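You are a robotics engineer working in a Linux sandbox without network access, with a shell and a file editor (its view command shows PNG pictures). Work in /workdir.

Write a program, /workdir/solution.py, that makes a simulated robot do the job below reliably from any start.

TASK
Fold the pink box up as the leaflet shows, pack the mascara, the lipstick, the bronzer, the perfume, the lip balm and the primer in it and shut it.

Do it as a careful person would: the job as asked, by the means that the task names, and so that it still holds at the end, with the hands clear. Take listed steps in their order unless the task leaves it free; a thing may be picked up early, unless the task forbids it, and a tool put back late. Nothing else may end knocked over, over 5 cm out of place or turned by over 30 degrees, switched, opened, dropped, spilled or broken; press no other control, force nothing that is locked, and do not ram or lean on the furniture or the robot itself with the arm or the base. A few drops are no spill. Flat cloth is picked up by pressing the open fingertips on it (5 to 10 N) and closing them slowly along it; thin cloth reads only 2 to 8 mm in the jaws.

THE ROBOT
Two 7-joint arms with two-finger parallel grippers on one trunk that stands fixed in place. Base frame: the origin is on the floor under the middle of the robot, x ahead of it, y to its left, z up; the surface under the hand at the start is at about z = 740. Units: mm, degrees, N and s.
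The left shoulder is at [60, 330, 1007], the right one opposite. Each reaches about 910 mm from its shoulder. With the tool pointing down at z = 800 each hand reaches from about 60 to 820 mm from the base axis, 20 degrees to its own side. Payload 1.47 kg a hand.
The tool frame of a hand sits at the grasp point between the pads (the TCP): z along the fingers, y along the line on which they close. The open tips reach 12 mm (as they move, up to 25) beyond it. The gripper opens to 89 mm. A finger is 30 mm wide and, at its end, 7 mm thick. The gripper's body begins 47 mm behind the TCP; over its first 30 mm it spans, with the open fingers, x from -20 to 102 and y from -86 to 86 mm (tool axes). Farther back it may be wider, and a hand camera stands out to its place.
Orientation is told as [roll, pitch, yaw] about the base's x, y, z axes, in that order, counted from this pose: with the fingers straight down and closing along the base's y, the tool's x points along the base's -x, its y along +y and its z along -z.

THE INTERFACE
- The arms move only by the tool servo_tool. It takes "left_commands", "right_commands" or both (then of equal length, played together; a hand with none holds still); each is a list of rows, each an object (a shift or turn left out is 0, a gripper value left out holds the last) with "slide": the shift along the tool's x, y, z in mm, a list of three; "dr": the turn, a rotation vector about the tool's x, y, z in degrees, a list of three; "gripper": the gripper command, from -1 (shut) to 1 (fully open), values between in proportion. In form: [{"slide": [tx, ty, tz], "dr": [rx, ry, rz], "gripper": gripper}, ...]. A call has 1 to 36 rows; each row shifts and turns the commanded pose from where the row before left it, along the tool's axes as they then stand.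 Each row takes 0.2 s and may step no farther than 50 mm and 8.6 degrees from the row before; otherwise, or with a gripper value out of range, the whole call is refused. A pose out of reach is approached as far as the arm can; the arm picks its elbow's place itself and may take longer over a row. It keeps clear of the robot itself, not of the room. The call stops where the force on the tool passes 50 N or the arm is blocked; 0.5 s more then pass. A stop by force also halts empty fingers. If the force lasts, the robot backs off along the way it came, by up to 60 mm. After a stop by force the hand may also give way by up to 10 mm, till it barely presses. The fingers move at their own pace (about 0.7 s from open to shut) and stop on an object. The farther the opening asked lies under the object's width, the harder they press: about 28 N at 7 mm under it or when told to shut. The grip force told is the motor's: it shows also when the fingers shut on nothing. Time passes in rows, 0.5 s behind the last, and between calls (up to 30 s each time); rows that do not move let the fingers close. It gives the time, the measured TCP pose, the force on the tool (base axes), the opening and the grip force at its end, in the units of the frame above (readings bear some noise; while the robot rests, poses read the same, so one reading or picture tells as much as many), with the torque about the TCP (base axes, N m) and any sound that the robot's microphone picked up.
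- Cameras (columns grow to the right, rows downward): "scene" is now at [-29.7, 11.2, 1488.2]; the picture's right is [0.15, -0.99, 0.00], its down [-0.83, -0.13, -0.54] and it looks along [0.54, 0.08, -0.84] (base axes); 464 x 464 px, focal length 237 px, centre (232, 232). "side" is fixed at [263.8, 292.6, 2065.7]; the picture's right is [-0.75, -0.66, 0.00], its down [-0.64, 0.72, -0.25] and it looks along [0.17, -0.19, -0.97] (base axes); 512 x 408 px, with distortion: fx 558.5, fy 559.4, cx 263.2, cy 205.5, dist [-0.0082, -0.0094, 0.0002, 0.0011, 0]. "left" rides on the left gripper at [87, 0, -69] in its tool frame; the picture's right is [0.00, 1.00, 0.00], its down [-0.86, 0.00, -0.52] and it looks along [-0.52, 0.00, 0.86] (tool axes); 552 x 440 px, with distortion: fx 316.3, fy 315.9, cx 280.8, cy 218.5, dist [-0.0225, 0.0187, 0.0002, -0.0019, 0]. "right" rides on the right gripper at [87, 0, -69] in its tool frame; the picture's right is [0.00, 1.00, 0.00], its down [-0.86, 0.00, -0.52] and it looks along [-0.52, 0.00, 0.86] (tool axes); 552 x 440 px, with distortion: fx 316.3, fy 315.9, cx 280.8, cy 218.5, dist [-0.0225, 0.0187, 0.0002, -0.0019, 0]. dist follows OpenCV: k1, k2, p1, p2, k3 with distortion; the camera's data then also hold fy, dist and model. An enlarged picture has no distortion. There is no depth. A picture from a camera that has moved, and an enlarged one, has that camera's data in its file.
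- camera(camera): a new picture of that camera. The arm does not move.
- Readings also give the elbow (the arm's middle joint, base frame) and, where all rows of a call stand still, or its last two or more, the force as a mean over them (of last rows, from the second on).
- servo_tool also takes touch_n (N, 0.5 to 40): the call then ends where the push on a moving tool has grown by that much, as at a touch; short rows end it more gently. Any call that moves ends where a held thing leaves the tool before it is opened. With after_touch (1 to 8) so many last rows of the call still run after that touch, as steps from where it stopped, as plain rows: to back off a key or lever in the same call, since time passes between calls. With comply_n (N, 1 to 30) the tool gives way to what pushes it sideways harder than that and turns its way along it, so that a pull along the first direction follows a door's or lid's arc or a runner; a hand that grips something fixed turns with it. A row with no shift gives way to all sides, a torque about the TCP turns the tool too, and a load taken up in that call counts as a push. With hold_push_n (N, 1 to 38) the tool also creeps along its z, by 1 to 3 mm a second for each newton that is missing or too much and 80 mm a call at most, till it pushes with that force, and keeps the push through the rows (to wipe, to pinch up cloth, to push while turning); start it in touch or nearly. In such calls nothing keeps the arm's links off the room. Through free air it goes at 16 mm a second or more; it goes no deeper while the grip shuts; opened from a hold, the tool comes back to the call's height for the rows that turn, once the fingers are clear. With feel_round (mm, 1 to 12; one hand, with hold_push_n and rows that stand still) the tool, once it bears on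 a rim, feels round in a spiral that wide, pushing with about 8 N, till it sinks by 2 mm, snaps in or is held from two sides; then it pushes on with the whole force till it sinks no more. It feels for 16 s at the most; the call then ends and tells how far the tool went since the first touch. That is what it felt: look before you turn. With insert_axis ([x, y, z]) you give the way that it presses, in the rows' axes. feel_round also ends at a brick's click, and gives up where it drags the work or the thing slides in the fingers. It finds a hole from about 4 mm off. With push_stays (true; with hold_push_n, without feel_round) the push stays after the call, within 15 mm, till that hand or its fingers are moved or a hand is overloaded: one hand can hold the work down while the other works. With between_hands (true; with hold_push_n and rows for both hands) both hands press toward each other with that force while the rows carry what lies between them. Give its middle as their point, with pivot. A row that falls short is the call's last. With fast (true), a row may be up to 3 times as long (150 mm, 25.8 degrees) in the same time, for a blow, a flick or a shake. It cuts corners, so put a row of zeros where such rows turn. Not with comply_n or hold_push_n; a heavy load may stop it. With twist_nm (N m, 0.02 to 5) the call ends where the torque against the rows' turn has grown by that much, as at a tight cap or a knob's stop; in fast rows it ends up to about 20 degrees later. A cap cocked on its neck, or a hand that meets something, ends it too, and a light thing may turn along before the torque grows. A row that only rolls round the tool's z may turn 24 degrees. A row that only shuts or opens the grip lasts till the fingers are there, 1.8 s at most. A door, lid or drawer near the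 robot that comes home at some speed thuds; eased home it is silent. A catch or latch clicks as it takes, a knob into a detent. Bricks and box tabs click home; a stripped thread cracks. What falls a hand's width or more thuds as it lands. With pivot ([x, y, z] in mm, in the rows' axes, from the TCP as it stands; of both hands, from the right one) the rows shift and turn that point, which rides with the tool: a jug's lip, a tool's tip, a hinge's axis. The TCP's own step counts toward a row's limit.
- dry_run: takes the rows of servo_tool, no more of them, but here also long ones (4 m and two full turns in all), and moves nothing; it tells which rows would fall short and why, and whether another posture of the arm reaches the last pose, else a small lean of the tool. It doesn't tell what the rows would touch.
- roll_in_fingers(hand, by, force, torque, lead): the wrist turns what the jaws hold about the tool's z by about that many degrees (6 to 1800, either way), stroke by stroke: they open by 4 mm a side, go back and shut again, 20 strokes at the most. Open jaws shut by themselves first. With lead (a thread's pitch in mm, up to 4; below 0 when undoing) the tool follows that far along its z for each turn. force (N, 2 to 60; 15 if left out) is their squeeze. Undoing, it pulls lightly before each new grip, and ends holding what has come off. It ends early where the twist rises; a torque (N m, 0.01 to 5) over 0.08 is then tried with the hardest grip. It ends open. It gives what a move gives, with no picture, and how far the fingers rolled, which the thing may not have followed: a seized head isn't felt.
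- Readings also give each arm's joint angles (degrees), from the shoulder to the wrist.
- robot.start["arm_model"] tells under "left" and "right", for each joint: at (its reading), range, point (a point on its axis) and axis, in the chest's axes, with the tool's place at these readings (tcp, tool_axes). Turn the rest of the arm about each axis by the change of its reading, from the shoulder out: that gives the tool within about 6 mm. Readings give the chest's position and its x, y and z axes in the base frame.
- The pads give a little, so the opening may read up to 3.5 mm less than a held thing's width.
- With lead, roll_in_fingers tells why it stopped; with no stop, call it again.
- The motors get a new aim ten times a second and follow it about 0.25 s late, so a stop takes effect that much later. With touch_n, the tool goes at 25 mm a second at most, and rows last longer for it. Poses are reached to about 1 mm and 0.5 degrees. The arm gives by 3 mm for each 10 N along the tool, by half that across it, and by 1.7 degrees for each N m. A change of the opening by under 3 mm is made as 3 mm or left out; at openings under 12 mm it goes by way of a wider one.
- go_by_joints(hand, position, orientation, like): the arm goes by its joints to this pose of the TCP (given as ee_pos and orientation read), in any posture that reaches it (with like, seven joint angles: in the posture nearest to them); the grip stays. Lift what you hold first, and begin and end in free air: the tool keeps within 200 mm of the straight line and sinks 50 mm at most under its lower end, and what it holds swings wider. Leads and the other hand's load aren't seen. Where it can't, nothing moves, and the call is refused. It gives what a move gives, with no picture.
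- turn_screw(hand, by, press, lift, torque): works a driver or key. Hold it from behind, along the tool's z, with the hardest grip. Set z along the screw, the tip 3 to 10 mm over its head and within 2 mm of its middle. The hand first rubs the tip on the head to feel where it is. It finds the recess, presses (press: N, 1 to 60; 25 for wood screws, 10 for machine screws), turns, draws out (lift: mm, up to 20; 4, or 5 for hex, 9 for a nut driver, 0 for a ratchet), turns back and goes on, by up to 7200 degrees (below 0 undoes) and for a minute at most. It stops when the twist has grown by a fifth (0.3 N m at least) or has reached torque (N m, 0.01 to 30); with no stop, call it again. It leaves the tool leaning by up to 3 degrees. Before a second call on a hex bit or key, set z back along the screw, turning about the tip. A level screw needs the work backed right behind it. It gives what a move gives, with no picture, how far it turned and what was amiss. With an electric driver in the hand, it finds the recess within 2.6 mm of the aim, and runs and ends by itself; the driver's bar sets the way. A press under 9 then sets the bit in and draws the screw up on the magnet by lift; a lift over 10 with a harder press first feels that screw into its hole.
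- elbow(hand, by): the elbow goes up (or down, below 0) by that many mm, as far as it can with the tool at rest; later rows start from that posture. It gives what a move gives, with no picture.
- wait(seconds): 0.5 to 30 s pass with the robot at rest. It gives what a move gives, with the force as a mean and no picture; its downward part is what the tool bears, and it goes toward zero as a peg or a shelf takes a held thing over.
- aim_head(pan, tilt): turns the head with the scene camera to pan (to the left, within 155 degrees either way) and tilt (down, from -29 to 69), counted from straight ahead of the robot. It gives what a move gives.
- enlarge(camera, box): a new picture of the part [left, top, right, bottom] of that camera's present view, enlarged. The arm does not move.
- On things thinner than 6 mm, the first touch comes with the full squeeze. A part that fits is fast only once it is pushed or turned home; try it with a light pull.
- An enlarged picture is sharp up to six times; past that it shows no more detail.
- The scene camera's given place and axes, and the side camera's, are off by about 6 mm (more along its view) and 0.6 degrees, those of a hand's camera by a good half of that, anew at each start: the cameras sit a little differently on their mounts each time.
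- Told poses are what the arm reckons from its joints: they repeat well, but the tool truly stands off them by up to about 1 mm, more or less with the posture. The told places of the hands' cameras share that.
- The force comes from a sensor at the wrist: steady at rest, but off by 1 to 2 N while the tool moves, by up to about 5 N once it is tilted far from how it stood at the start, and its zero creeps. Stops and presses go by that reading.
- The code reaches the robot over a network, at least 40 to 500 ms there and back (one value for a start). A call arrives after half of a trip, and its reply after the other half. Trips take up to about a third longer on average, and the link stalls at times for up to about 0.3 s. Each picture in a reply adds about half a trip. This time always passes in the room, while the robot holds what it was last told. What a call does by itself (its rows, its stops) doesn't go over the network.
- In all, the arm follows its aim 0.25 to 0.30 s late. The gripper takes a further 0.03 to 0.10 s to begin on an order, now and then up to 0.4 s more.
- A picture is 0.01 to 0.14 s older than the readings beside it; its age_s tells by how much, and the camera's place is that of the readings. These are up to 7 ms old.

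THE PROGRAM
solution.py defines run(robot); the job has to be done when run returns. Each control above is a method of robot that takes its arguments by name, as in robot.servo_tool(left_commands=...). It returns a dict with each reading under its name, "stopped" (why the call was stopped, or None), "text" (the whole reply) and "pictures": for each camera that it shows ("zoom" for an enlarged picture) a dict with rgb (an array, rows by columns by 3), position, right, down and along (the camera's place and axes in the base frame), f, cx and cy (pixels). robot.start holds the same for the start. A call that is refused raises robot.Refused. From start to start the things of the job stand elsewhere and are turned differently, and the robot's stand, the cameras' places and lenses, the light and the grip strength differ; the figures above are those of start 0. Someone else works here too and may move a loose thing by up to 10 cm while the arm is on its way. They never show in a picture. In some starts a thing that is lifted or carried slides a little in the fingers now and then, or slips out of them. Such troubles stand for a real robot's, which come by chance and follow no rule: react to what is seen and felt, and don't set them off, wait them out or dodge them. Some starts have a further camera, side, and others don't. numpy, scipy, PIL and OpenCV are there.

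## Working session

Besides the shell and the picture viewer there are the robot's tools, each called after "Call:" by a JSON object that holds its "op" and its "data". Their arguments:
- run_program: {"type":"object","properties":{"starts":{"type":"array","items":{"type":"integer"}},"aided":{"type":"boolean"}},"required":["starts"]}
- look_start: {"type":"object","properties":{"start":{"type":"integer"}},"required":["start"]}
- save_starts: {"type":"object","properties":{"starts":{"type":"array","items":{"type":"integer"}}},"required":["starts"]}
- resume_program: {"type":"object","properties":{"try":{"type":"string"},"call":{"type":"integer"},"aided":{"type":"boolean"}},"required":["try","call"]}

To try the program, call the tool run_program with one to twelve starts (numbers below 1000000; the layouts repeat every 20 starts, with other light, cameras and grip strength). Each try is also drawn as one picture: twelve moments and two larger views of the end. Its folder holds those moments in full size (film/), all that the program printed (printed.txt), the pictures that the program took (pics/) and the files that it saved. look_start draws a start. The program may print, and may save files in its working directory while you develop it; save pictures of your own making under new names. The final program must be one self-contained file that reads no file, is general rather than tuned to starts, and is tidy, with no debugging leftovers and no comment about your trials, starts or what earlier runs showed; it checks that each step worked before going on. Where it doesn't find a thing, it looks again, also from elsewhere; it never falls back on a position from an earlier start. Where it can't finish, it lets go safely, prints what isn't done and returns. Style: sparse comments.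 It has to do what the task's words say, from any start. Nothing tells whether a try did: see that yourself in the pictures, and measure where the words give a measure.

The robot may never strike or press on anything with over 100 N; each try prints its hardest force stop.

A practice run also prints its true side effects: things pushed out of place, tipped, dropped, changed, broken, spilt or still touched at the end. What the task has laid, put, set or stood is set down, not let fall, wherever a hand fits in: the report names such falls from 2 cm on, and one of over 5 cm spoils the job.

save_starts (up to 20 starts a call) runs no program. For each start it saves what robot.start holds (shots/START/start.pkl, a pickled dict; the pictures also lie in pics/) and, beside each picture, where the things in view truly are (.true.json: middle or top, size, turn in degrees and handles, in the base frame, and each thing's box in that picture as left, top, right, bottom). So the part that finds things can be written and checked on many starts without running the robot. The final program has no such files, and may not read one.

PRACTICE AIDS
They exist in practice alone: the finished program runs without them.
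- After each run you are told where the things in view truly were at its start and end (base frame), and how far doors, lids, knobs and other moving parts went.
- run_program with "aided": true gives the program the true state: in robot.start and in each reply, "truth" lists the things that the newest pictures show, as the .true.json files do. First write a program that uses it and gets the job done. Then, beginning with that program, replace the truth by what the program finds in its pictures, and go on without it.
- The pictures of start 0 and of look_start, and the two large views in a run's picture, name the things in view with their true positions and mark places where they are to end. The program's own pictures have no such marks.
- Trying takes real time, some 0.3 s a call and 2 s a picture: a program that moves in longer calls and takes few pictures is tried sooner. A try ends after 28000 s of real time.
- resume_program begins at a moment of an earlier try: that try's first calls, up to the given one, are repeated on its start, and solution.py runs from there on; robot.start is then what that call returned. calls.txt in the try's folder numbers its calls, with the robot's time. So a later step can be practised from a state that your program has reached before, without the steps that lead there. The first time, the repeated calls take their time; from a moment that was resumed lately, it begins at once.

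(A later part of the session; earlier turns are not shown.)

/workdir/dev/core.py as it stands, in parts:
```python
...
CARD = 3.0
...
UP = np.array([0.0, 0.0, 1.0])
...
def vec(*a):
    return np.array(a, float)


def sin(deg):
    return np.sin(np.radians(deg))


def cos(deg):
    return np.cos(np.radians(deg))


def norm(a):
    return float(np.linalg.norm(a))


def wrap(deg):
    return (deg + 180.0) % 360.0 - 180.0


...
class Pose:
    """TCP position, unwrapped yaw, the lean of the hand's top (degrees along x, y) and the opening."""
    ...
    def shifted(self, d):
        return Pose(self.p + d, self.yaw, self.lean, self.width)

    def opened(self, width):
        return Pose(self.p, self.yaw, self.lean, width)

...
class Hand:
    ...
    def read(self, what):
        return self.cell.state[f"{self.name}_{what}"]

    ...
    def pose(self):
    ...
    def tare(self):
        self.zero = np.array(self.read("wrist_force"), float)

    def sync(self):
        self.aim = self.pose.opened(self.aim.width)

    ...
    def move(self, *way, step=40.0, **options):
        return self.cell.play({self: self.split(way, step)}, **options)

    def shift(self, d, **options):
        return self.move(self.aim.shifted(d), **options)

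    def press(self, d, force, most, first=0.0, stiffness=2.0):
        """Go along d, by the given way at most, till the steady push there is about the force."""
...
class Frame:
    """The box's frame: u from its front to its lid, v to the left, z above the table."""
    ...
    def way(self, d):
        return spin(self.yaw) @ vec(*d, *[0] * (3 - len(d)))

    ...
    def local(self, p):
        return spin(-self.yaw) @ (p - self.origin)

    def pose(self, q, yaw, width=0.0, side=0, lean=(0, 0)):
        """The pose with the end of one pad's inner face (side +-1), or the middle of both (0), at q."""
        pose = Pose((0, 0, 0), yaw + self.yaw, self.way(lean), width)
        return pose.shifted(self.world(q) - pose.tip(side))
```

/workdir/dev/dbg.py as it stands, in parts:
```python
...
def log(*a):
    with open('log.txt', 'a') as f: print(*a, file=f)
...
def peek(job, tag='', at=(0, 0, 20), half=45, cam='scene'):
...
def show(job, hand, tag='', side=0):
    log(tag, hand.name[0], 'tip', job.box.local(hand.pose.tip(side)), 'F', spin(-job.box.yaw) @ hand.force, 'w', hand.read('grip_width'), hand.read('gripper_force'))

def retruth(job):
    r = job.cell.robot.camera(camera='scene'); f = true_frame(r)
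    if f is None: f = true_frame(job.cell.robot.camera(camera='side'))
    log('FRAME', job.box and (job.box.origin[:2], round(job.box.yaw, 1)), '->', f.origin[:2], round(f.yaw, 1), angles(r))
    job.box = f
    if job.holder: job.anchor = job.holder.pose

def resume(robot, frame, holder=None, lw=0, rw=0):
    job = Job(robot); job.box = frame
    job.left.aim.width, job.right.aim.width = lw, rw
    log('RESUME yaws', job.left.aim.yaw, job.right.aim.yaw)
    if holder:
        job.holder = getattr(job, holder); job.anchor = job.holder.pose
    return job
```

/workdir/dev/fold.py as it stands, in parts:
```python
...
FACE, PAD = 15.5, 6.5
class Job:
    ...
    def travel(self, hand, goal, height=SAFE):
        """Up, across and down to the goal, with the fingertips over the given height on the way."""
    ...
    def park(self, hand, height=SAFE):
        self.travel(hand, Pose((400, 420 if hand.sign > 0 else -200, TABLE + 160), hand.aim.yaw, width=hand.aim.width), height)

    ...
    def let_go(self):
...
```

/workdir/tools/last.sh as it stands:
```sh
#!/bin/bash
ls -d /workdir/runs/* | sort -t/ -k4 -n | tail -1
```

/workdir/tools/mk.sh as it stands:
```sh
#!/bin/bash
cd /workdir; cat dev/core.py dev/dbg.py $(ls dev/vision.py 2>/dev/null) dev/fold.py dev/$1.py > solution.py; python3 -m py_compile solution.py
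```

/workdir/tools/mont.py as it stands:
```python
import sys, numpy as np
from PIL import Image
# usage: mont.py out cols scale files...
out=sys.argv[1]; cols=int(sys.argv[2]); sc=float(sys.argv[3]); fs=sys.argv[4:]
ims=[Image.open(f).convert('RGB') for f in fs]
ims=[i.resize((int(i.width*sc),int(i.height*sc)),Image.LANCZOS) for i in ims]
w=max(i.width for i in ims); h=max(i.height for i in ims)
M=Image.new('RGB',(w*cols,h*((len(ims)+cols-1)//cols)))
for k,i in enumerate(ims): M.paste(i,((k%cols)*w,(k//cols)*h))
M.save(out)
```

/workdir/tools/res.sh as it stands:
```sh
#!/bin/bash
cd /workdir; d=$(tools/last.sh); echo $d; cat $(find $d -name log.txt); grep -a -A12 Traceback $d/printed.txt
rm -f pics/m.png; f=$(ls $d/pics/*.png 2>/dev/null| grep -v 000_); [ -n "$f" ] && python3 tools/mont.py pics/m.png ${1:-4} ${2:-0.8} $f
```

View /workdir/pics/top.png

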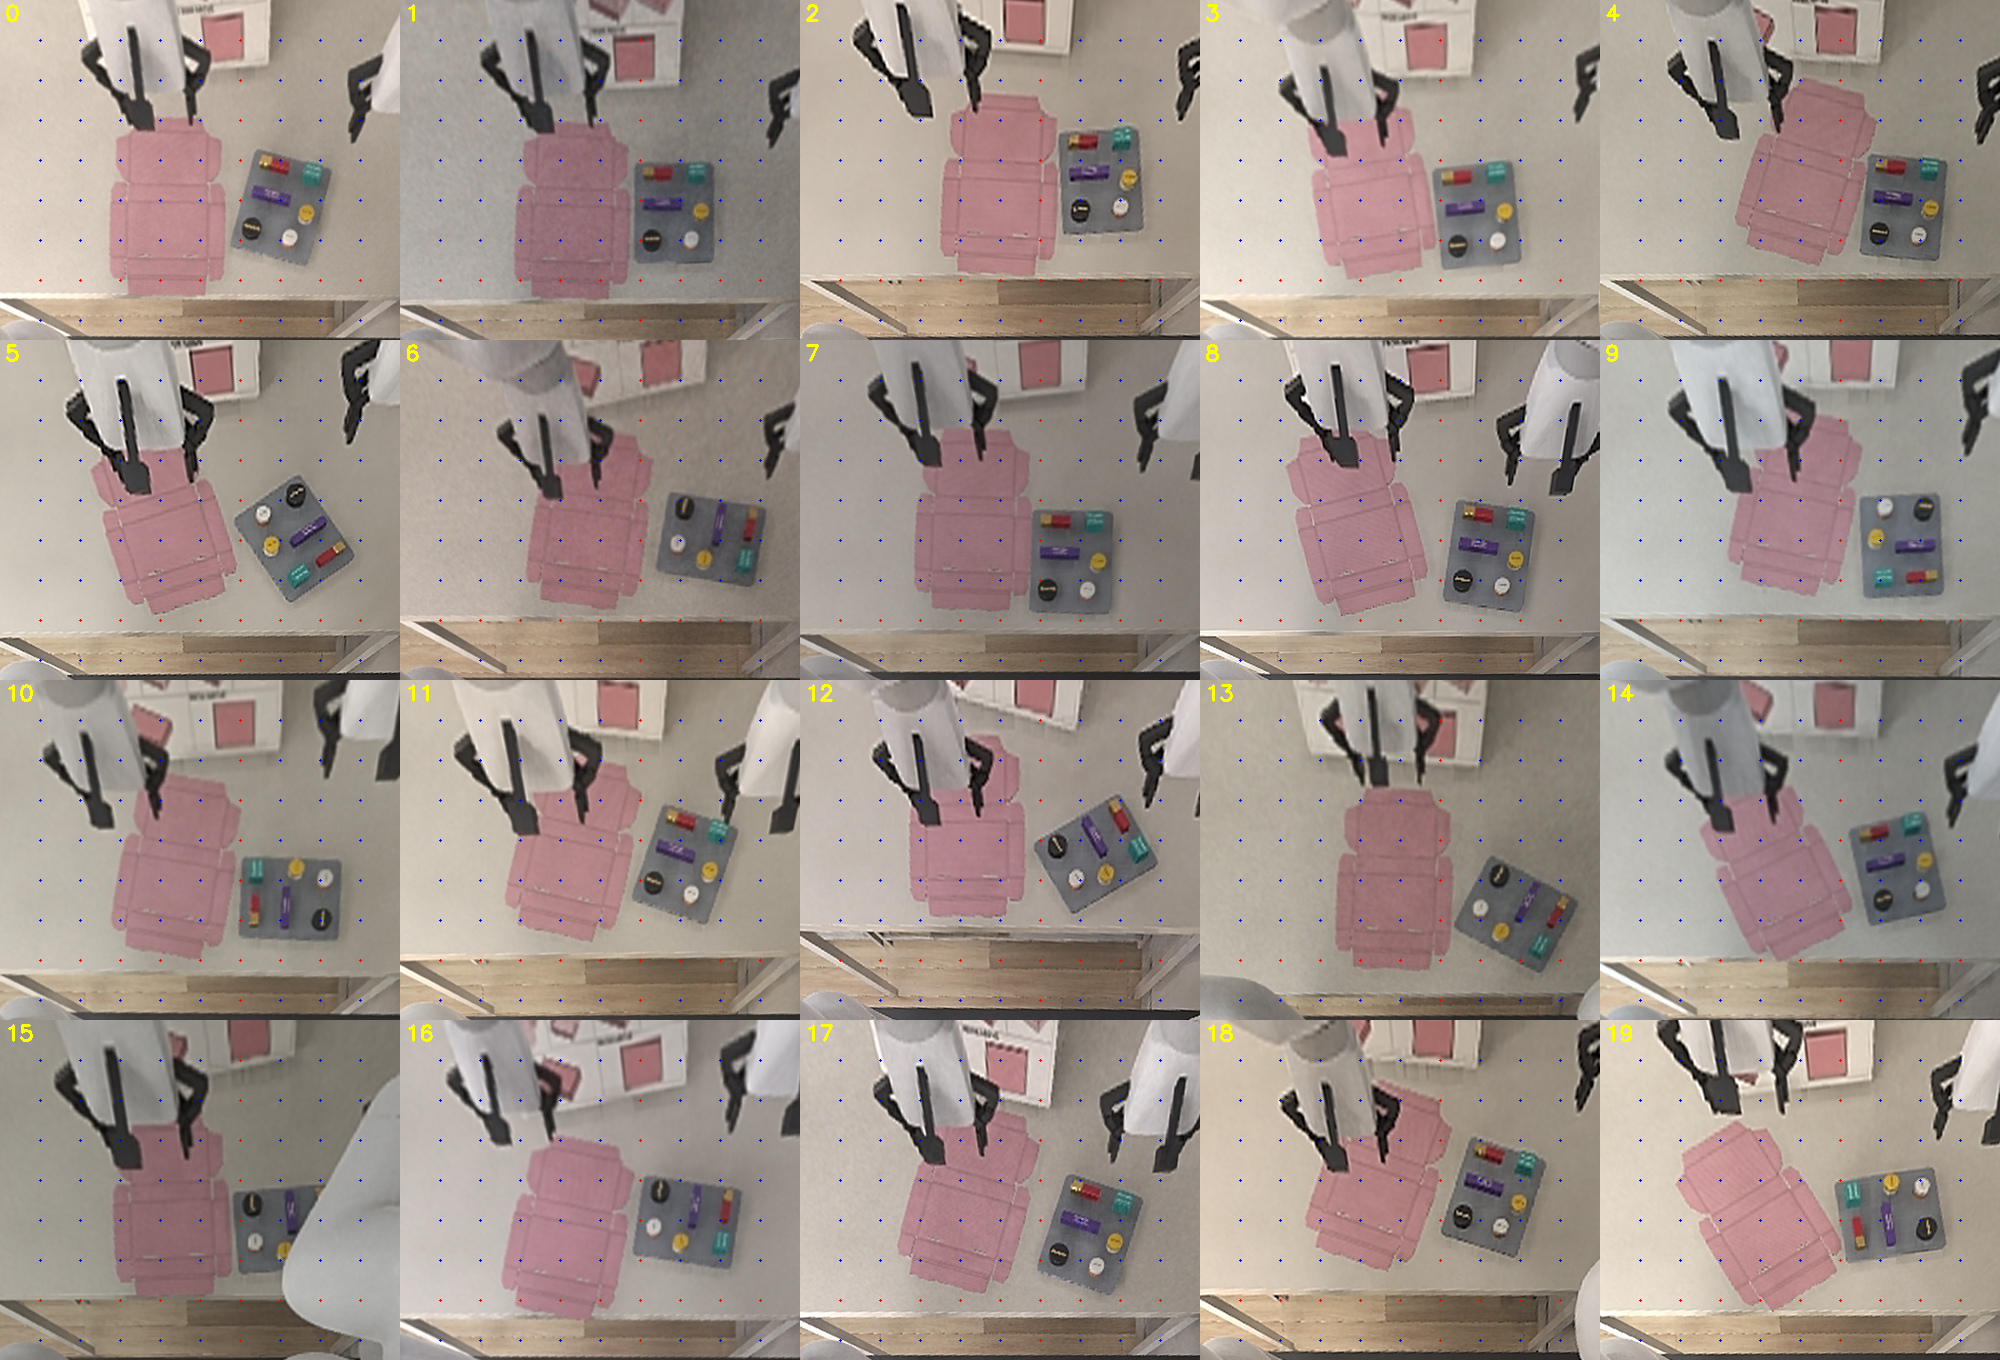

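```bash
cd /workdir && tail -2 runs/049_start0/calls.txt && cat > dev/e9.py <<'EOF'

ITEMS = {"mascara": (19, 90, 19, (36, 40)), "lipstick": (20, 90, 20, (36, -50)), "bronzer": (48, None, 18, (-18, -64)),
         "perfume": (42, 0, 26, (-18, -15)), "lip balm": (36, None, 20, (-18, 28)), "primer": (34, None, 24, (-18, 71))}
PITCH = 14.0
WORLD = Frame(0, 0, 0)

def pack(job, name, xy, yaw):
    width, across, height, slot = ITEMS[name]
    R = job.right
    psi = -150 + wrap(2 * ((yaw + across - 90 if across is not None else yaw) + 150)) / 2
    grasp = WORLD.pose((*xy, 8 + 7), psi, width, lean=(PITCH * cos(psi), PITCH * sin(psi)))
    job.travel(R, grasp.opened(width + 26), 85)
    R.move(*[grasp.opened(width - 9)] * 2)
    log(name, 'grip', R.read('grip_width'), R.read('gripper_force'))
    place = job.box.pose((*slot, CARD + 7), -90, width, lean=(0, -PITCH)).opened(width - 9)
    up = lambda p, z: p.shifted(UP * z)
    log(R.move(up(R.aim, 55), up(R.aim, 55), up(place, 60), up(place, 60), up(place, 55), step=20.0, carrying=True))
    R.tare()
    log(R.move(up(place, -4), step=5.0, touch_n=3, carrying=True))
    log('down', job.box.local(R.pose.p) - job.box.local(place.p), R.force)
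    R.move(*[R.aim.opened(width + 7)] * 2)
    R.shift(65 * UP, step=15.0)

def run(robot):
    job = resume(robot, Frame(451, 223, 3), 'right', 0, 0)
    L, R = job.left, job.right
    job.let_go()
    job.travel(L, Pose((500, 480, 950), 180), 200)
    job.travel(R, job.box.pose((0, -101, 25), -180, 30), 100)
    R.move(*[R.aim.opened(0)] * 3)
    R.shift(vec(-51, 0, 0), step=10.0)
    R.move(*[R.aim.opened(30)] * 3)
    job.park(R)
    retruth(job)
    at = {"mascara": (505, -78), "lipstick": (582, -86), "bronzer": (425, -30), "perfume": (558, -177), "lip balm": (460, -163), "primer": (398, -122)}
    for name in ITEMS:
        pack(job, name, at[name], -105)
        peek(job, name, cam='right')
    job.park(R)
    retruth(job)
    peek(job, 'packed', (0, 0, 20), 45)
EOF
tools/mk.sh e9
```

```text
310 468.8 s servo_tool
311 468.8 s enlarge
```

Call:
{"op": "resume_program", "data": {"try": "049_start0", "call": 311, "aided": true}}

```text
start 0: the program crashed; ended at 518 s after 20 calls; force stops 0; side effects: sample box lid is still touched; picture: runs/050_start0/film.png
truly, at the start (base frame, mm): pink box middle [430.0, 180.0, 741.0], turned -91.0 degrees; mascara middle [505.0, -78.0, 757.0], turned -105.0 degrees; pink box inside top [431.0, 180.0, 743.0], turned -91.0 degrees; lipstick middle [582.0, -86.0, 758.0], turned -105.0 degrees; bronzer middle [425.0, -30.0, 757.0], turned -105.0 degrees; perfume middle [558.0, -177.0, 761.0], turned -105.0 degrees; lip balm middle [460.0, -163.0, 758.0], turned -105.0 degrees; primer middle [398.0, -122.0, 760.0], turned -105.0 degrees; pink box right side middle [428.0, 57.0, 741.0], turned to 0.0 degrees (shut 90.0, open 0.0); pink box back wall middle [523.0, 179.0, 741.0], turned to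 -0.0 degrees (shut 90.0, open 0.0); pink box right back ear middle [521.0, 56.0, 741.0], turned to 0.0 degrees (shut 90.0, open 0.0); pink box front wall middle [336.0, 181.0, 741.0], turned to -0.0 degrees (shut 90.0, open 0.0); pink box right front ear middle [333.0, 58.0, 741.0], turned to 0.0 degrees (shut 90.0, open 0.0); pink box wall top middle [311.0, 181.0, 741.0], turned to -0.0 degrees (shut 90.0, open 0.0); small work board middle [486.0, -104.0, 744.0], turned -105.0 degrees; pink box inner wall middle [287.0, 181.0, 741.0], turned to -0.0 degrees (shut 90.0, open 0.0)
truly, at the end (base frame, mm): pink box middle [645.0, 86.0, 816.0], turned -165.0 degrees; mascara middle [698.0, 44.0, 779.0], turned -160.0 degrees; pink box inside top [645.0, 84.0, 816.0], turned -165.0 degrees; lipstick middle [583.0, -86.0, 759.0], turned -105.0 degrees; bronzer middle [425.0, -30.0, 757.0], turned -105.0 degrees; perfume middle [558.0, -177.0, 761.0], turned -105.0 degrees; lip balm middle [460.0, -163.0, 758.0], turned -105.0 degrees; primer middle [398.0, -122.0, 760.0], turned -105.0 degrees; pink box right lid wing middle [586.0, -104.0, 785.0], turned to 70.8 degrees (shut 90.0, open 0.0); pink box right back ear middle [585.0, 1.0, 797.0], turned to 88.7 degrees (shut 90.0, open 0.0); pink box lid middle [681.0, -73.0, 758.0], turned to 6.1 degrees (shut 90.0, open 0.0); small work board middle [486.0, -104.0, 744.0], turned -105.0 degrees; pink box lid flap middle [701.0, -139.0, 770.0], turned to 85.3 degrees (shut 90.0, open 0.0); pink box back wall middle [659.0, 11.0, 766.0], turned to 30.6 degrees (shut 90.0, open 0.0); pink box right side middle [553.0, 46.0, 844.0], turned to 89.6 degrees (shut 90.0, open 0.0); pink box left back ear middle [734.0,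 40.0, 777.0], turned to 83.8 degrees (shut 90.0, open 0.0)
truly, parts that move: pink box right side turns from 90 (shut) to 0 (open) degrees: 0 at the start, 0 to 89.6 on the way, 89.6 at the end; pink box back wall turns from 90 (shut) to 0 (open) degrees: -0 at the start, -0.1 to 90.7 on the way, 30.6 at the end; pink box right back ear turns from 90 (shut) to 0 (open) degrees: 0 at the start, 0 to 90.6 on the way, 88.7 at the end; pink box front wall turns from 90 (shut) to 0 (open) degrees: -0 at the start, -0 to 89.3 on the way, 89.3 at the end; pink box right front ear turns from 90 (shut) to 0 (open) degrees: 0 at the start, 0 to 0 on the way, 0 at the end; pink box wall top turns from 90 (shut) to 0 (open) degrees: -0 at the start, -0 to 85.4 on the way, 85.4 at the end; pink box inner wall turns from 90 (shut) to 0 (open) degrees: -0 at the start, -0 to 93.6 on the way, 93.6 at the end; pink box lid turns from 90 (shut) to 0 (open) degrees: 0 at the start, 0 to 28.5 on the way, 6.1 at the end
Traceback (most recent call last):
  File "solution.py", line 504, in run
    pack(job, name, at[name], -105)
    ~~~~^^^^^^^^^^^^^^^^^^^^^^^^^^^
  File "solution.py", line 479, in pack
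    job.travel(R, grasp.opened(width + 26), 85)
    ~~~~~~~~~~^^^^^^^^^^^^^^^^^^^^^^^^^^^^^^^^^
  File "solution.py", line 291, in travel
    raise Failed(f"the {hand.name} hand came down on something")
<run_path>.Failed: the right hand came down on something
```

```bash
cd /workdir && tools/res.sh 4 0.8
```

```text
/workdir/runs/050_start0
RESUME yaws 182.29493745920522 2.305135126566398
FRAME (array([451., 223.]), 3.0) -> [399. 223.] 2.9 bwall=40 Lbear=89 Llidwing=90 Lside=89 lid=11 lidflap=88 Rside=90
mascara grip 18.7 22.0
None
stopped in row 12 (right hand): the force on the tool changed by as much as was asked; the commanded pose now lies on the row's line, as far along as the tool got
down [-0.5 -1.  -0. ] [ 0.2 -0.3  0.9]
SEE mascara t=511 bwall=40 innerwall=94 Lbear=89 Lfear=90 Llidwing=90 Lside=89 lid=11 walltop=85 [([399.0, 223.0, 741.0], -87.0, 0)]
came down r tip [ 167.9 -318.8   32.5] F [-0.1 -0.1  0.9] w 46.1 0.4
Traceback (most recent call last):
  File "solution.py", line 504, in run
    pack(job, name, at[name], -105)
    ~~~~^^^^^^^^^^^^^^^^^^^^^^^^^^^
  File "solution.py", line 479, in pack
    job.travel(R, grasp.opened(width + 26), 85)
    ~~~~~~~~~~^^^^^^^^^^^^^^^^^^^^^^^^^^^^^^^^^
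  File "solution.py", line 291, in travel
    raise Failed(f"the {hand.name} hand came down on something")
```

View /workdir/pics/m.png

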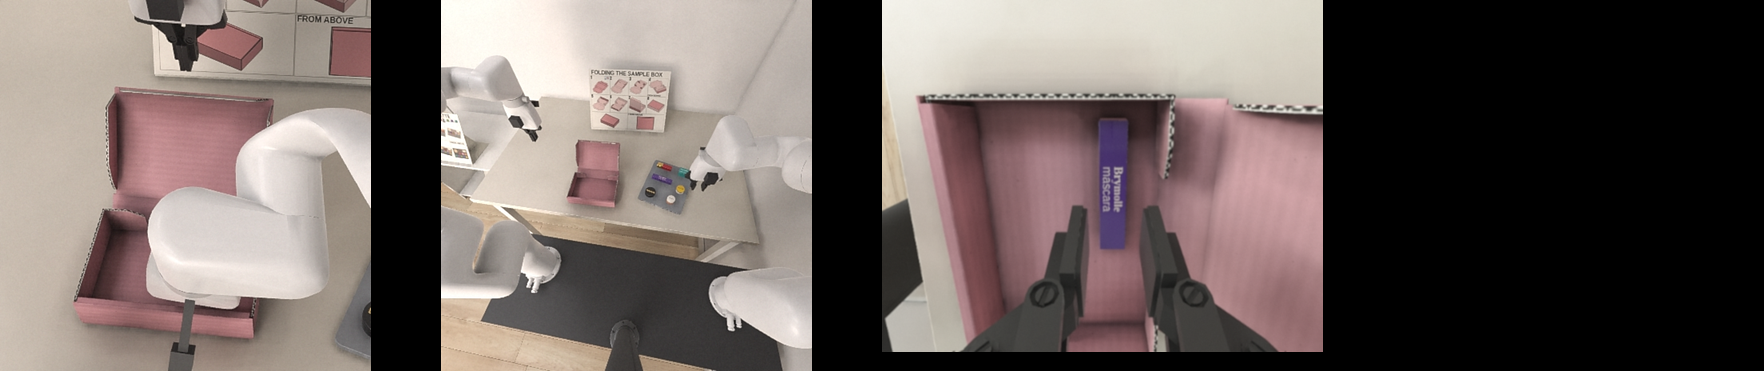

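```bash
cd /workdir && python3 - <<'EOF'
s=open('dev/e9.py').read()
s=s.replace('''    log(R.move(up(R.aim, 55), up(R.aim, 55), up(place, 60), up(place, 60), up(place, 55), step=20.0, carrying=True))''','''    gate = job.box.pose((-5, -215, 70), -90, width, lean=(0, -PITCH)).opened(width - 9)
    log(R.move(up(R.aim, 55), up(R.aim, 55), gate, up(place, 60), up(place, 60), up(place, 55), step=25.0, carrying=True))''')
s=s.replace('''    R.shift(65 * UP, step=15.0)
''','''    R.move(up(R.aim, 20), up(R.aim, 65), up(R.aim, 65), step=15.0)
    R.move(gate.opened(width + 7))
''').replace("        peek(job, name, cam='right')\n","")
open('dev/e9.py','w').write(s)
EOF
tools/mk.sh e9
```

```text
(no output)
```

Call:
{"op": "resume_program", "data": {"try": "049_start0", "call": 311, "aided": true}}

```text
start 0: the program ran to its end; ended at 619 s after 61 calls; force stops 0; side effects: none; picture: runs/051_start0/film.png
truly, at the start (base frame, mm): pink box middle [430.0, 180.0, 741.0], turned -91.0 degrees; mascara middle [505.0, -78.0, 757.0], turned -105.0 degrees; pink box inside top [431.0, 180.0, 743.0], turned -91.0 degrees; lipstick middle [582.0, -86.0, 758.0], turned -105.0 degrees; bronzer middle [425.0, -30.0, 757.0], turned -105.0 degrees; perfume middle [558.0, -177.0, 761.0], turned -105.0 degrees; lip balm middle [460.0, -163.0, 758.0], turned -105.0 degrees; primer middle [398.0, -122.0, 760.0], turned -105.0 degrees; pink box right side middle [428.0, 57.0, 741.0], turned to 0.0 degrees (shut 90.0, open 0.0); pink box back wall middle [523.0, 179.0, 741.0], turned to -0.0 degrees (shut 90.0, open 0.0); pink box right back ear middle [521.0, 56.0, 741.0], turned to 0.0 degrees (shut 90.0, open 0.0); pink box front wall middle [336.0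, 181.0, 741.0], turned to -0.0 degrees (shut 90.0, open 0.0); pink box right front ear middle [333.0, 58.0, 741.0], turned to 0.0 degrees (shut 90.0, open 0.0); pink box wall top middle [311.0, 181.0, 741.0], turned to -0.0 degrees (shut 90.0, open 0.0); small work board middle [486.0, -104.0, 744.0], turned -105.0 degrees; pink box inner wall middle [287.0, 181.0, 741.0], turned to -0.0 degrees (shut 90.0, open 0.0)
truly, at the end (base frame, mm): pink box middle [399.0, 223.0, 741.0], turned -87.0 degrees; mascara middle [433.0, 265.0, 752.0], turned -87.0 degrees; pink box inside top [401.0, 223.0, 743.0], turned -87.0 degrees; lipstick middle [438.0, 175.0, 753.0], turned -87.0 degrees; bronzer middle [385.0, 158.0, 752.0], turned -87.0 degrees; perfume middle [380.0, 209.0, 756.0], turned 3.0 degrees; lip balm middle [380.0, 250.0, 753.0], turned -87.0 degrees; primer middle [378.0, 293.0, 755.0], turned -87.0 degrees; pink box left lid wing middle [529.0, 327.0, 834.0], turned to 89.7 degrees (shut 90.0, open 0.0); small work board middle [486.0, -104.0, 744.0], turned -105.0 degrees; pink box left back ear middle [464.0, 304.0, 763.0], turned to 88.9 degrees (shut 90.0, open 0.0); pink box left side middle [394.0, 325.0, 763.0], turned to 88.8 degrees (shut 90.0, open 0.0); pink box lid flap middle [573.0, 232.0, 884.0], turned to 88.5 degrees (shut 90.0, open 0.0); pink box lid middle [545.0, 231.0, 821.0], turned to 11.4 degrees (shut 90.0, open 0.0); pink box left front ear middle [327.0, 294.0, 764.0], turned to 89.5 degrees (shut 90.0, open 0.0); pink box back wall middle [487.0, 228.0, 755.0], turned to 40.2 degrees (shut 90.0, open 0.0)
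truly, parts that move: pink box right side turns from 90 (shut) to 0 (open) degrees: 0 at the start, 0 to 89.6 on the way, 89.6 at the end; pink box back wall turns from 90 (shut) to 0 (open) degrees: -0 at the start, -0 to 40.6 on the way, 40.2 at the end; pink box right back ear turns from 90 (shut) to 0 (open) degrees: 0 at the start, 0 to 89.4 on the way, 89.3 at the end; pink box front wall turns from 90 (shut) to 0 (open) degrees: -0 at the start, -0 to 89.3 on the way, 89.3 at the end; pink box right front ear turns from 90 (shut) to 0 (open) degrees: 0 at the start, 0 to 89.5 on the way, 89.5 at the end; pink box wall top turns from 90 (shut) to 0 (open) degrees: -0 at the start, -0 to 85.4 on the way, 85.4 at the end; pink box inner wall turns from 90 (shut) to 0 (open) degrees: -0 at the start, -0 to 93.6 on the way, 93.6 at the end; pink box lid flap turns from 90 (shut) to 0 (open) degrees: 88.5 at the start, 88.5 to 88.5 on the way, 88.5 at the end
```

```bash
cd /workdir && tools/res.sh 4 1; tail -1 runs/051_start0/calls.txt
```

```text
/workdir/runs/051_start0
RESUME yaws 182.29493745920522 2.305135126566398
FRAME (array([451., 223.]), 3.0) -> [399. 223.] 2.9 bwall=40 Lbear=89 Lfear=90 Llidwing=90 Lside=89 lid=11 lidflap=88
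mascara grip 18.7 22.0
None
stopped in row 12 (right hand): the force on the tool changed by as much as was asked; the commanded pose now lies on the row's line, as far along as the tool got
down [ 0. -1. -0.] [0.1 0.  0.8]
lipstick grip 19.9 22.7
None
stopped in row 12 (right hand): the force on the tool changed by as much as was asked; the commanded pose now lies on the row's line, as far along as the tool got
down [ 0.4  0.5 -0.4] [-0.3 -0.4  0.9]
bronzer grip 48.0 27.9
None
stopped in row 12 (right hand): the force on the tool changed by as much as was asked; the commanded pose now lies on the row's line, as far along as the tool got
down [-0.2 -0.1  0.3] [0.  0.4 0.7]
perfume grip 42.0 23.3
None
stopped in row 12 (right hand): the force on the tool changed by as much as was asked; the commanded pose now lies on the row's line, as far along as the tool got
down [-1.3  0.6  0.4] [0.  0.1 0.6]
lip balm grip 36.0 26.8
None
stopped in row 12 (right hand): the force on the tool changed by as much as was asked; the commanded pose now lies on the row's line, as far along as the tool got
down [0.2 1.1 0.6] [0.1 0.3 0.1]
primer grip 34.1 22.8
None
stopped in row 12 (right hand): the force on the tool changed by as much as was asked; the commanded pose now lies on the row's line, as far along as the tool got
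down [ 0.1  0.2 -0. ] [0.  0.2 0.9]
FRAME (array([399., 223.]), 2.9) -> [399. 223.] 2.9 bwall=40 Lbear=89 Lfear=90 Llidwing=90 Lside=89 lid=11 lidflap=88
SEE packed t=618 bwall=40 Lbear=89 Lfear=90 Llidwing=90 Lside=89 lid=11 lidflap=88 [([399.0, 223.0, 741.0], -87.0, 0)]
372 618.8 s enlarge
```

View /workdir/pics/m.png

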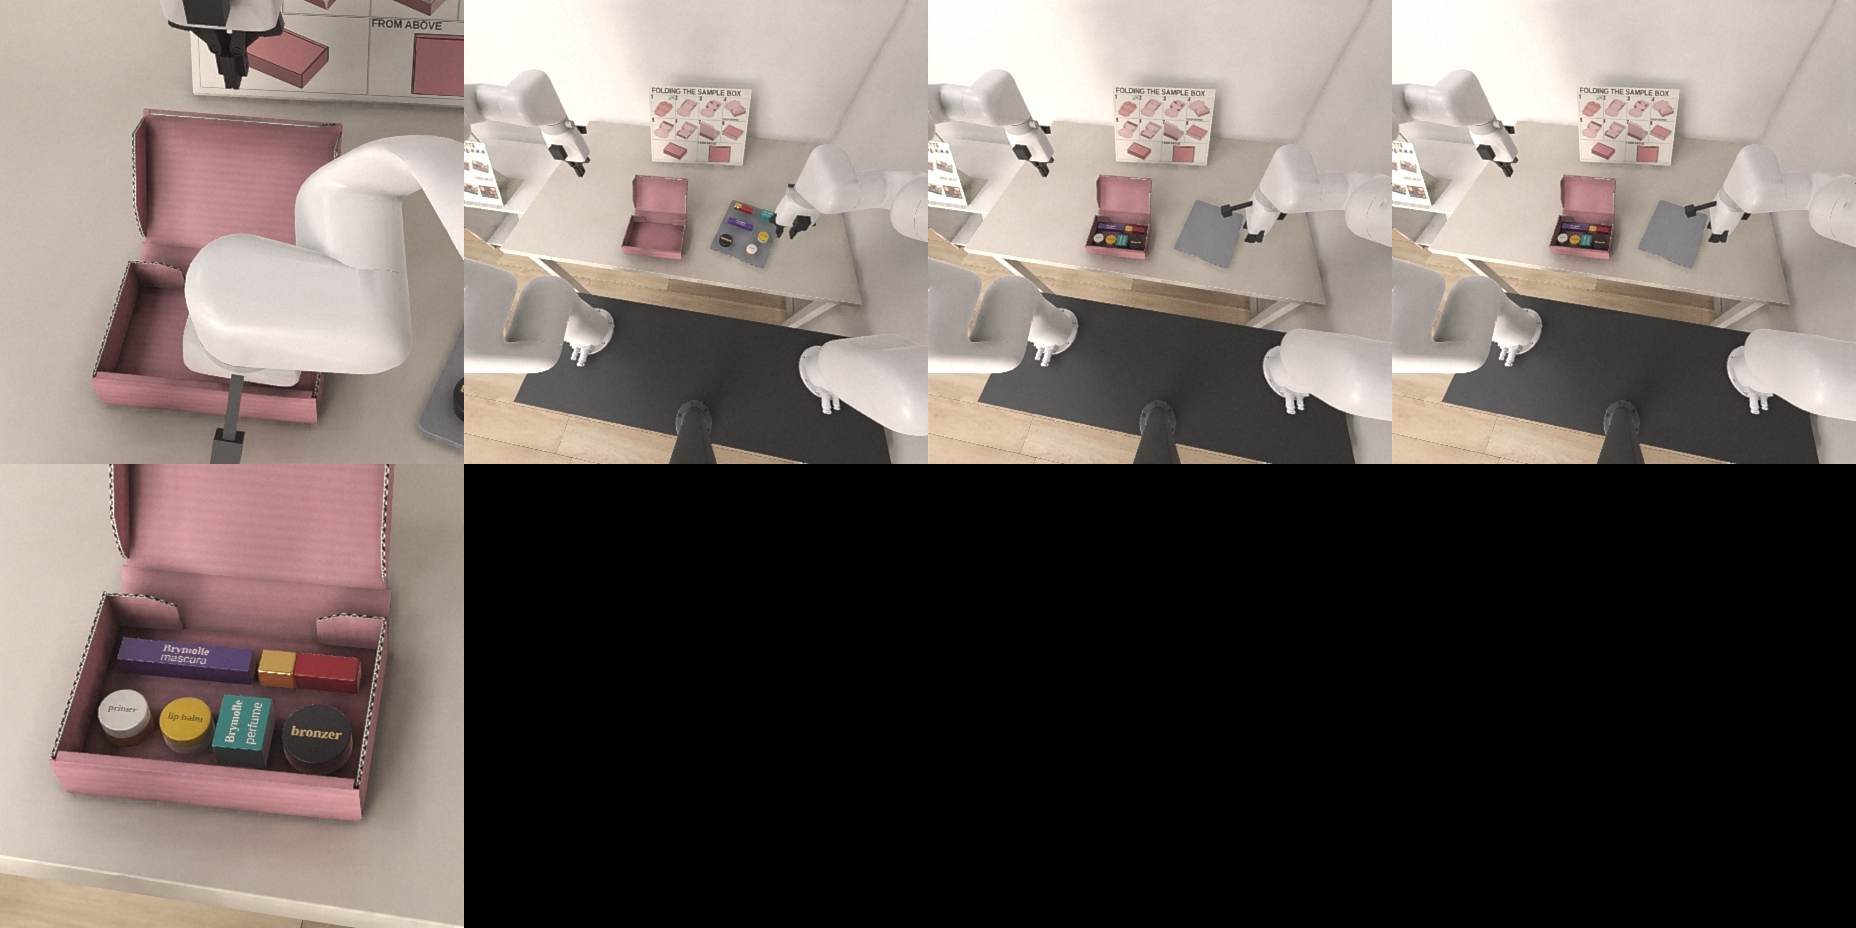

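```bash
cd /workdir && cat > dev/e10.py <<'EOF'

def run(robot):
    job = resume(robot, Frame(399, 223, 2.9), None, 0, 41)
    L, R = job.left, job.right
    def corner(r, z):
        return job.box.pose((71.5 + r + FACE, 10, z), 180)
    def lid(b, along=118):
        return corner(along * cos(b) + 1.5 * sin(b), 44 + along * sin(b) - 1.5 * cos(b))
    job.travel(L, corner(140, 100), 190)
    L.tare()
    L.move(corner(118, 108), corner(100, 126), corner(60, 153), corner(30, 161), corner(0, 158), corner(-25, 152), step=10.0)
    show(job, L, 'up'); peek(job, 'up', (20, 0, 60), 50)
    for b in (115, 130, 140, 150, 158, 164, 168, 172):
        L.move(lid(b), step=8.0); show(job, L, 'lid %d' % b); peek(job, 'lid', (0, 0, 40), 45)
        if norm(L.force) > 12: break
EOF
tools/mk.sh e10
```

```text
(no output)
```

Call:
{"op": "resume_program", "data": {"try": "051_start0", "call": 372, "aided": true}}

```text
start 0: the program ran to its end; ended at 637 s after 20 calls; force stops 0; side effects: sample box lid is still touched; picture: runs/052_start0/film.png
truly, at the start (base frame, mm): pink box middle [430.0, 180.0, 741.0], turned -91.0 degrees; mascara middle [505.0, -78.0, 757.0], turned -105.0 degrees; pink box inside top [431.0, 180.0, 743.0], turned -91.0 degrees; lipstick middle [582.0, -86.0, 758.0], turned -105.0 degrees; bronzer middle [425.0, -30.0, 757.0], turned -105.0 degrees; perfume middle [558.0, -177.0, 761.0], turned -105.0 degrees; lip balm middle [460.0, -163.0, 758.0], turned -105.0 degrees; primer middle [398.0, -122.0, 760.0], turned -105.0 degrees; pink box right side middle [428.0, 57.0, 741.0], turned to 0.0 degrees (shut 90.0, open 0.0); pink box back wall middle [523.0, 179.0, 741.0], turned to -0.0 degrees (shut 90.0,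 open 0.0); pink box right back ear middle [521.0, 56.0, 741.0], turned to 0.0 degrees (shut 90.0, open 0.0); pink box front wall middle [336.0, 181.0, 741.0], turned to -0.0 degrees (shut 90.0, open 0.0); pink box right front ear middle [333.0, 58.0, 741.0], turned to 0.0 degrees (shut 90.0, open 0.0); pink box wall top middle [311.0, 181.0, 741.0], turned to -0.0 degrees (shut 90.0, open 0.0); small work board middle [486.0, -104.0, 744.0], turned -105.0 degrees; pink box inner wall middle [287.0, 181.0, 741.0], turned to -0.0 degrees (shut 90.0, open 0.0)
truly, at the end (base frame, mm): pink box middle [375.0, 221.0, 741.0], turned -85.0 degrees; mascara middle [408.0, 263.0, 752.0], turned -86.0 degrees; pink box inside top [377.0, 221.0, 743.0], turned -85.0 degrees; lipstick middle [416.0, 174.0, 753.0], turned -86.0 degrees; bronzer middle [362.0, 155.0, 752.0], turned -85.0 degrees; perfume middle [357.0, 205.0, 756.0], turned 5.0 degrees; lip balm middle [355.0, 247.0, 753.0], turned -86.0 degrees; primer middle [352.0, 290.0, 755.0], turned -86.0 degrees; pink box lid middle [385.0, 221.0, 802.0], turned to 78.4 degrees (shut 90.0, open 0.0); pink box lid flap middle [314.0, 216.0, 803.0], turned to 82.6 degrees (shut 90.0, open 0.0); pink box wall top middle [306.0, 215.0, 785.0], turned to 85.4 degrees (shut 90.0, open 0.0); pink box inner wall middle [310.0, 215.0, 764.0], turned to 93.6 degrees (shut 90.0, open 0.0); pink box left lid wing middle [370.0, 318.0, 787.0], turned to 89.7 degrees (shut 90.0, open 0.0); pink box front wall middle [303.0, 215.0, 763.0], turned to 89.3 degrees (shut 90.0, open 0.0); pink box back wall middle [448.0, 227.0, 763.0], turned to 86.4 degrees (shut 90.0, open 0.0); pink box left side middle [367.0, 322.0, 763.0], turned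 to 88.8 degrees (shut 90.0, open 0.0)
truly, parts that move: pink box right side turns from 90 (shut) to 0 (open) degrees: 0 at the start, 0 to 89.6 on the way, 89.6 at the end; pink box back wall turns from 90 (shut) to 0 (open) degrees: -0 at the start, -0 to 90.6 on the way, 86.4 at the end; pink box right back ear turns from 90 (shut) to 0 (open) degrees: 0 at the start, 0 to 90 on the way, 90 at the end; pink box front wall turns from 90 (shut) to 0 (open) degrees: -0 at the start, -0 to 89.3 on the way, 89.3 at the end; pink box right front ear turns from 90 (shut) to 0 (open) degrees: 0 at the start, 0 to 89.5 on the way, 89.5 at the end; pink box wall top turns from 90 (shut) to 0 (open) degrees: -0 at the start, -0 to 85.4 on the way, 85.4 at the end; pink box inner wall turns from 90 (shut) to 0 (open) degrees: -0 at the start, -0 to 93.6 on the way, 93.6 at the end; pink box lid flap turns from 90 (shut) to 0 (open) degrees: 88.5 at the start, 82.6 to 88.5 on the way, 82.6 at the end
```

```bash
cd /workdir && tools/res.sh 4 0.9
```

```text
/workdir/runs/052_start0
RESUME yaws 180.10008726650693 -86.90008726650692
up l tip [ 63.3  10.1 152.2] F [ 0.6 -0.   0.6] w 0.0 21.6
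SEE up t=627 bwall=85 Lbear=89 Llidwing=90 lid=19 lidflap=88 Rbear=89 Rlidwing=90 walltop=85 [([399.0, 223.0, 741.0], -87.0, 0)]
lid 115 l tip [ 39.7   9.8 151.4] F [ 0.6 -0.2 -0.1] w 0.0 22.2
SEE lid t=629 bwall=85 Lbear=89 Llidwing=90 lid=20 lidflap=88 Rbear=89 Rlidwing=90 walltop=85 [([376.0, 221.0, 741.0], -85.0, 0)]
lid 130 l tip [ 13.5  10.3 135.6] F [ 1.1 -0.2  1.2] w 0.0 22.2
SEE lid t=630 bwall=91 Lbear=90 Llidwing=90 lid=28 lidflap=88 Rbear=90 Rlidwing=90 walltop=85 [([376.0, 221.0, 741.0], -85.0, 0)]
lid 140 l tip [ -1.2   9.7 121.3] F [1.1 0.5 1.1] w 0.0 22.7
SEE lid t=631 bwall=91 innerwall=94 Lbear=90 Llidwing=90 lid=40 lidflap=88 Rlidwing=90 walltop=85 [([375.0, 221.0, 741.0], -85.0, 0)]
lid 150 l tip [-13.6  10.4 104.7] F [ 1.  -0.5  0.9] w 0.0 22.7
SEE lid t=633 bwall=91 fwall=89 innerwall=94 Llidwing=90 lid=52 lidflap=88 Rlidwing=90 walltop=85 [([375.0, 221.0, 741.0], -85.0, 0)]
lid 158 l tip [-21.1   9.2  90.2] F [ 0.6 -0.9  1.3] w 0.0 22.5
SEE lid t=634 bwall=91 fwall=89 innerwall=94 Llidwing=90 lid=61 lidflap=88 Rlidwing=90 walltop=85 [([375.0, 221.0, 741.0], -85.0, 0)]
lid 164 l tip [-25.1   9.6  77.9] F [-0.3 -0.2  1.5] w 0.0 22.2
SEE lid t=635 bwall=91 fwall=89 innerwall=94 Llidwing=90 lid=69 lidflap=88 Rlidwing=90 walltop=85 [([375.0, 221.0, 741.0], -85.0, 0)]
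lid 168 l tip [-27.    9.7  70.3] F [-0.3 -0.4  1.6] w 0.0 21.7
SEE lid t=636 bwall=91 fwall=89 innerwall=94 Llidwing=90 Lside=89 lid=74 lidflap=88 walltop=85 [([375.0, 221.0, 741.0], -85.0, 0)]
lid 172 l tip [-23.9   9.8  69.1] F [ 2.7  2.3 14.3] w 0.0 22.2
SEE lid t=637 bwall=86 fwall=89 innerwall=94 Llidwing=90 Lside=89 lid=78 lidflap=83 walltop=85 [([375.0, 221.0, 741.0], -85.0, 0)]
```

View /workdir/pics/m.png

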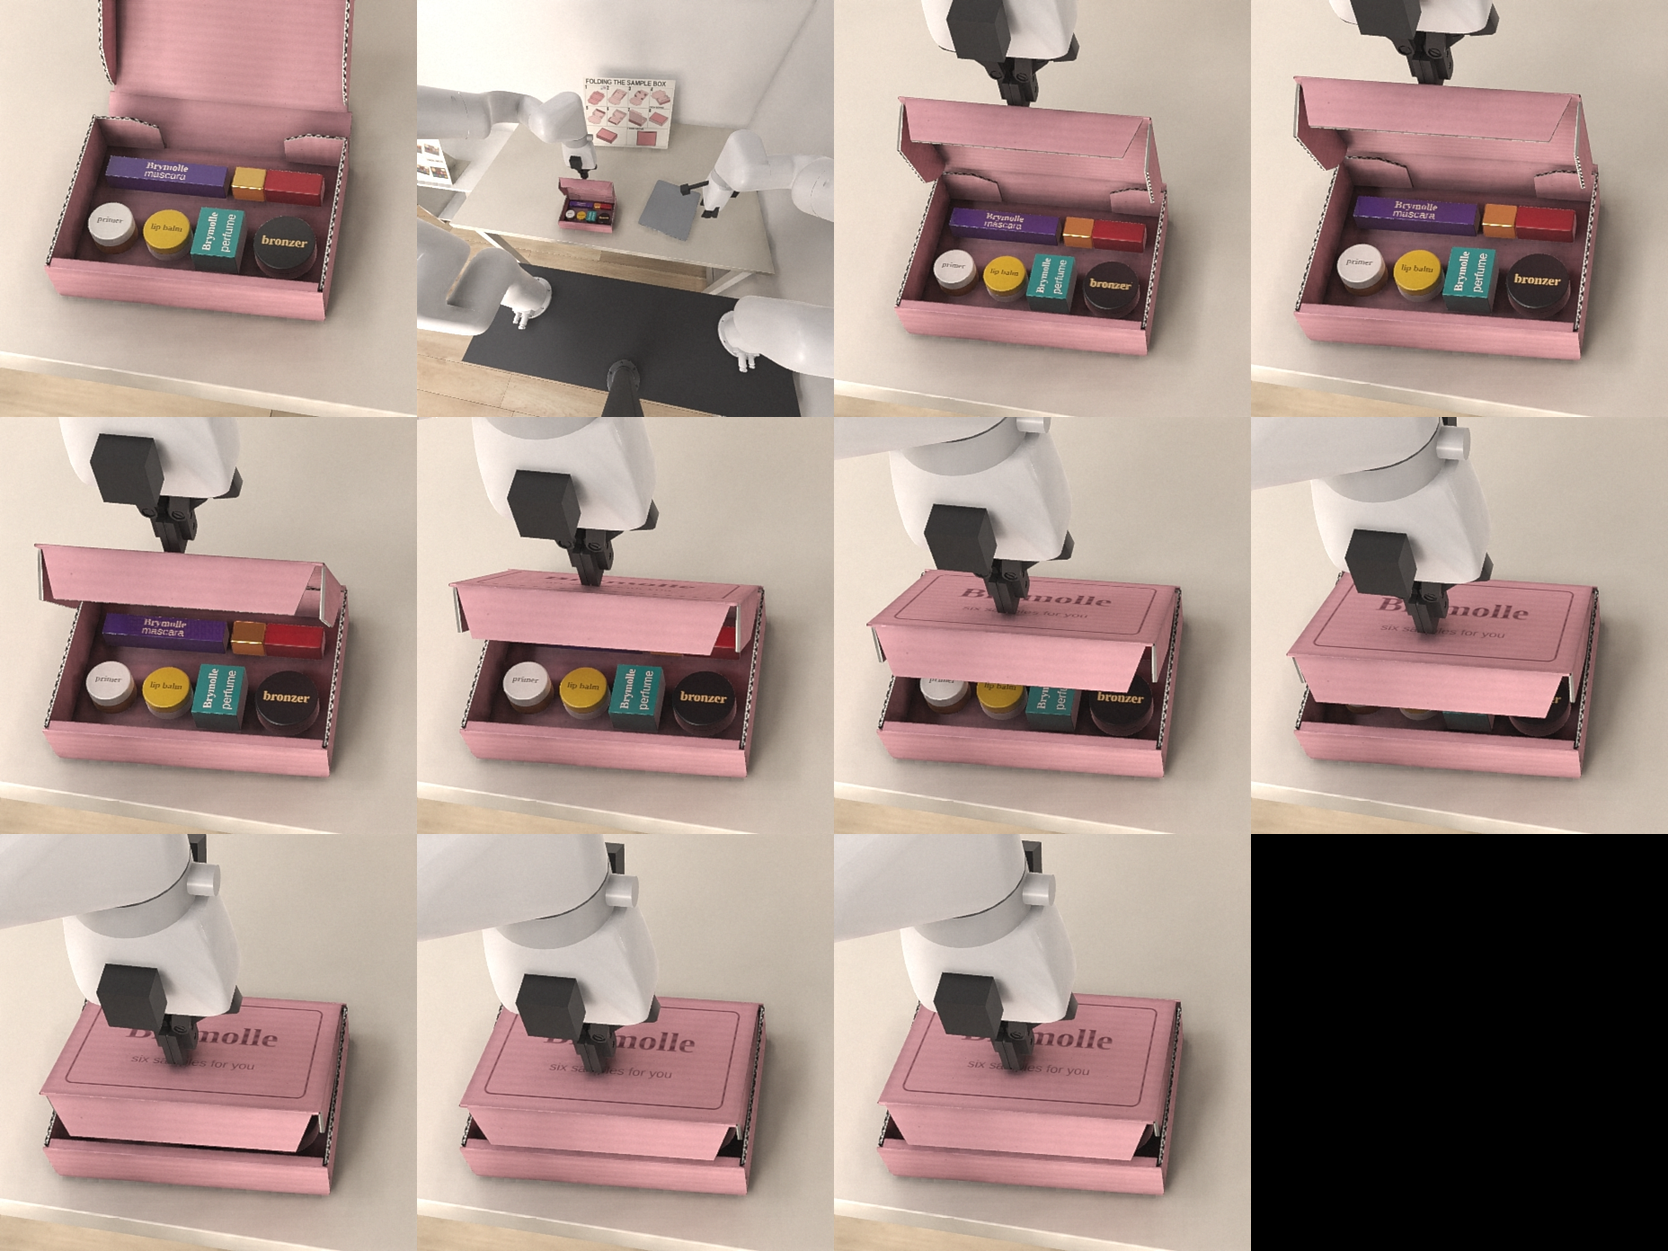

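```bash
cd /workdir && cat > dev/e10.py <<'EOF'

def run(robot):
    job = resume(robot, Frame(399, 223, 2.9), None, 0, 41)
    L, R = job.left, job.right
    def corner(r, z, lean=0):
        return job.box.pose((71.5 + r + FACE, 40, z + 6.5 * sin(lean)), 180, lean=(0, lean))
    def lid(b, along=118):
        return corner(along * cos(b) + 1.5 * sin(b), 44 + along * sin(b) - 1.5 * cos(b), 10)
    job.travel(R, job.box.pose((-73, -52, 54), 0, lean=(-20, -10)), 90)
    R.press(-UP, 10, 14, 5, 3.3)
    job.holder, job.anchor = R, R.pose
    show(job, R, 'horn'); retruth(job); show(job, R, 'horn')
    job.travel(L, corner(140, 100), 190)
    L.tare()
    L.move(corner(118, 108), corner(100, 126), corner(60, 153), corner(30, 161), corner(0, 158), corner(-25, 152, 5), step=10.0)
    show(job, L, 'up'); peek(job, 'up', (20, 0, 60), 50)
    for b in (115, 130, 145, 158, 164, 168, 172):
        L.move(lid(b), step=8.0); show(job, L, 'lid %d' % b); show(job, R, ''); peek(job, 'lid', (0, 0, 40), 45, 'right')
        if norm(L.force) > 12: return
    R.sync()
    R.move(R.aim.shifted(job.box.way((-3, 0, 8))), R.aim.shifted(job.box.way((-40, -30, 25))), step=8.0)
    for b in (175, 178, 180, 181, 182, 183):
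        L.move(lid(b), step=3.0); show(job, L, 'lid %d' % b); peek(job, 'lid', (0, 0, 40), 45, 'right')
        if norm(L.force) > 25: break
    L.shift(40 * UP, step=4.0)
    peek(job, 'free', (0, 0, 40), 45)
    robot.wait(seconds=10)
    peek(job, 'free', (0, 0, 40), 45)
EOF
tools/mk.sh e10
```

```text
(no output)
```

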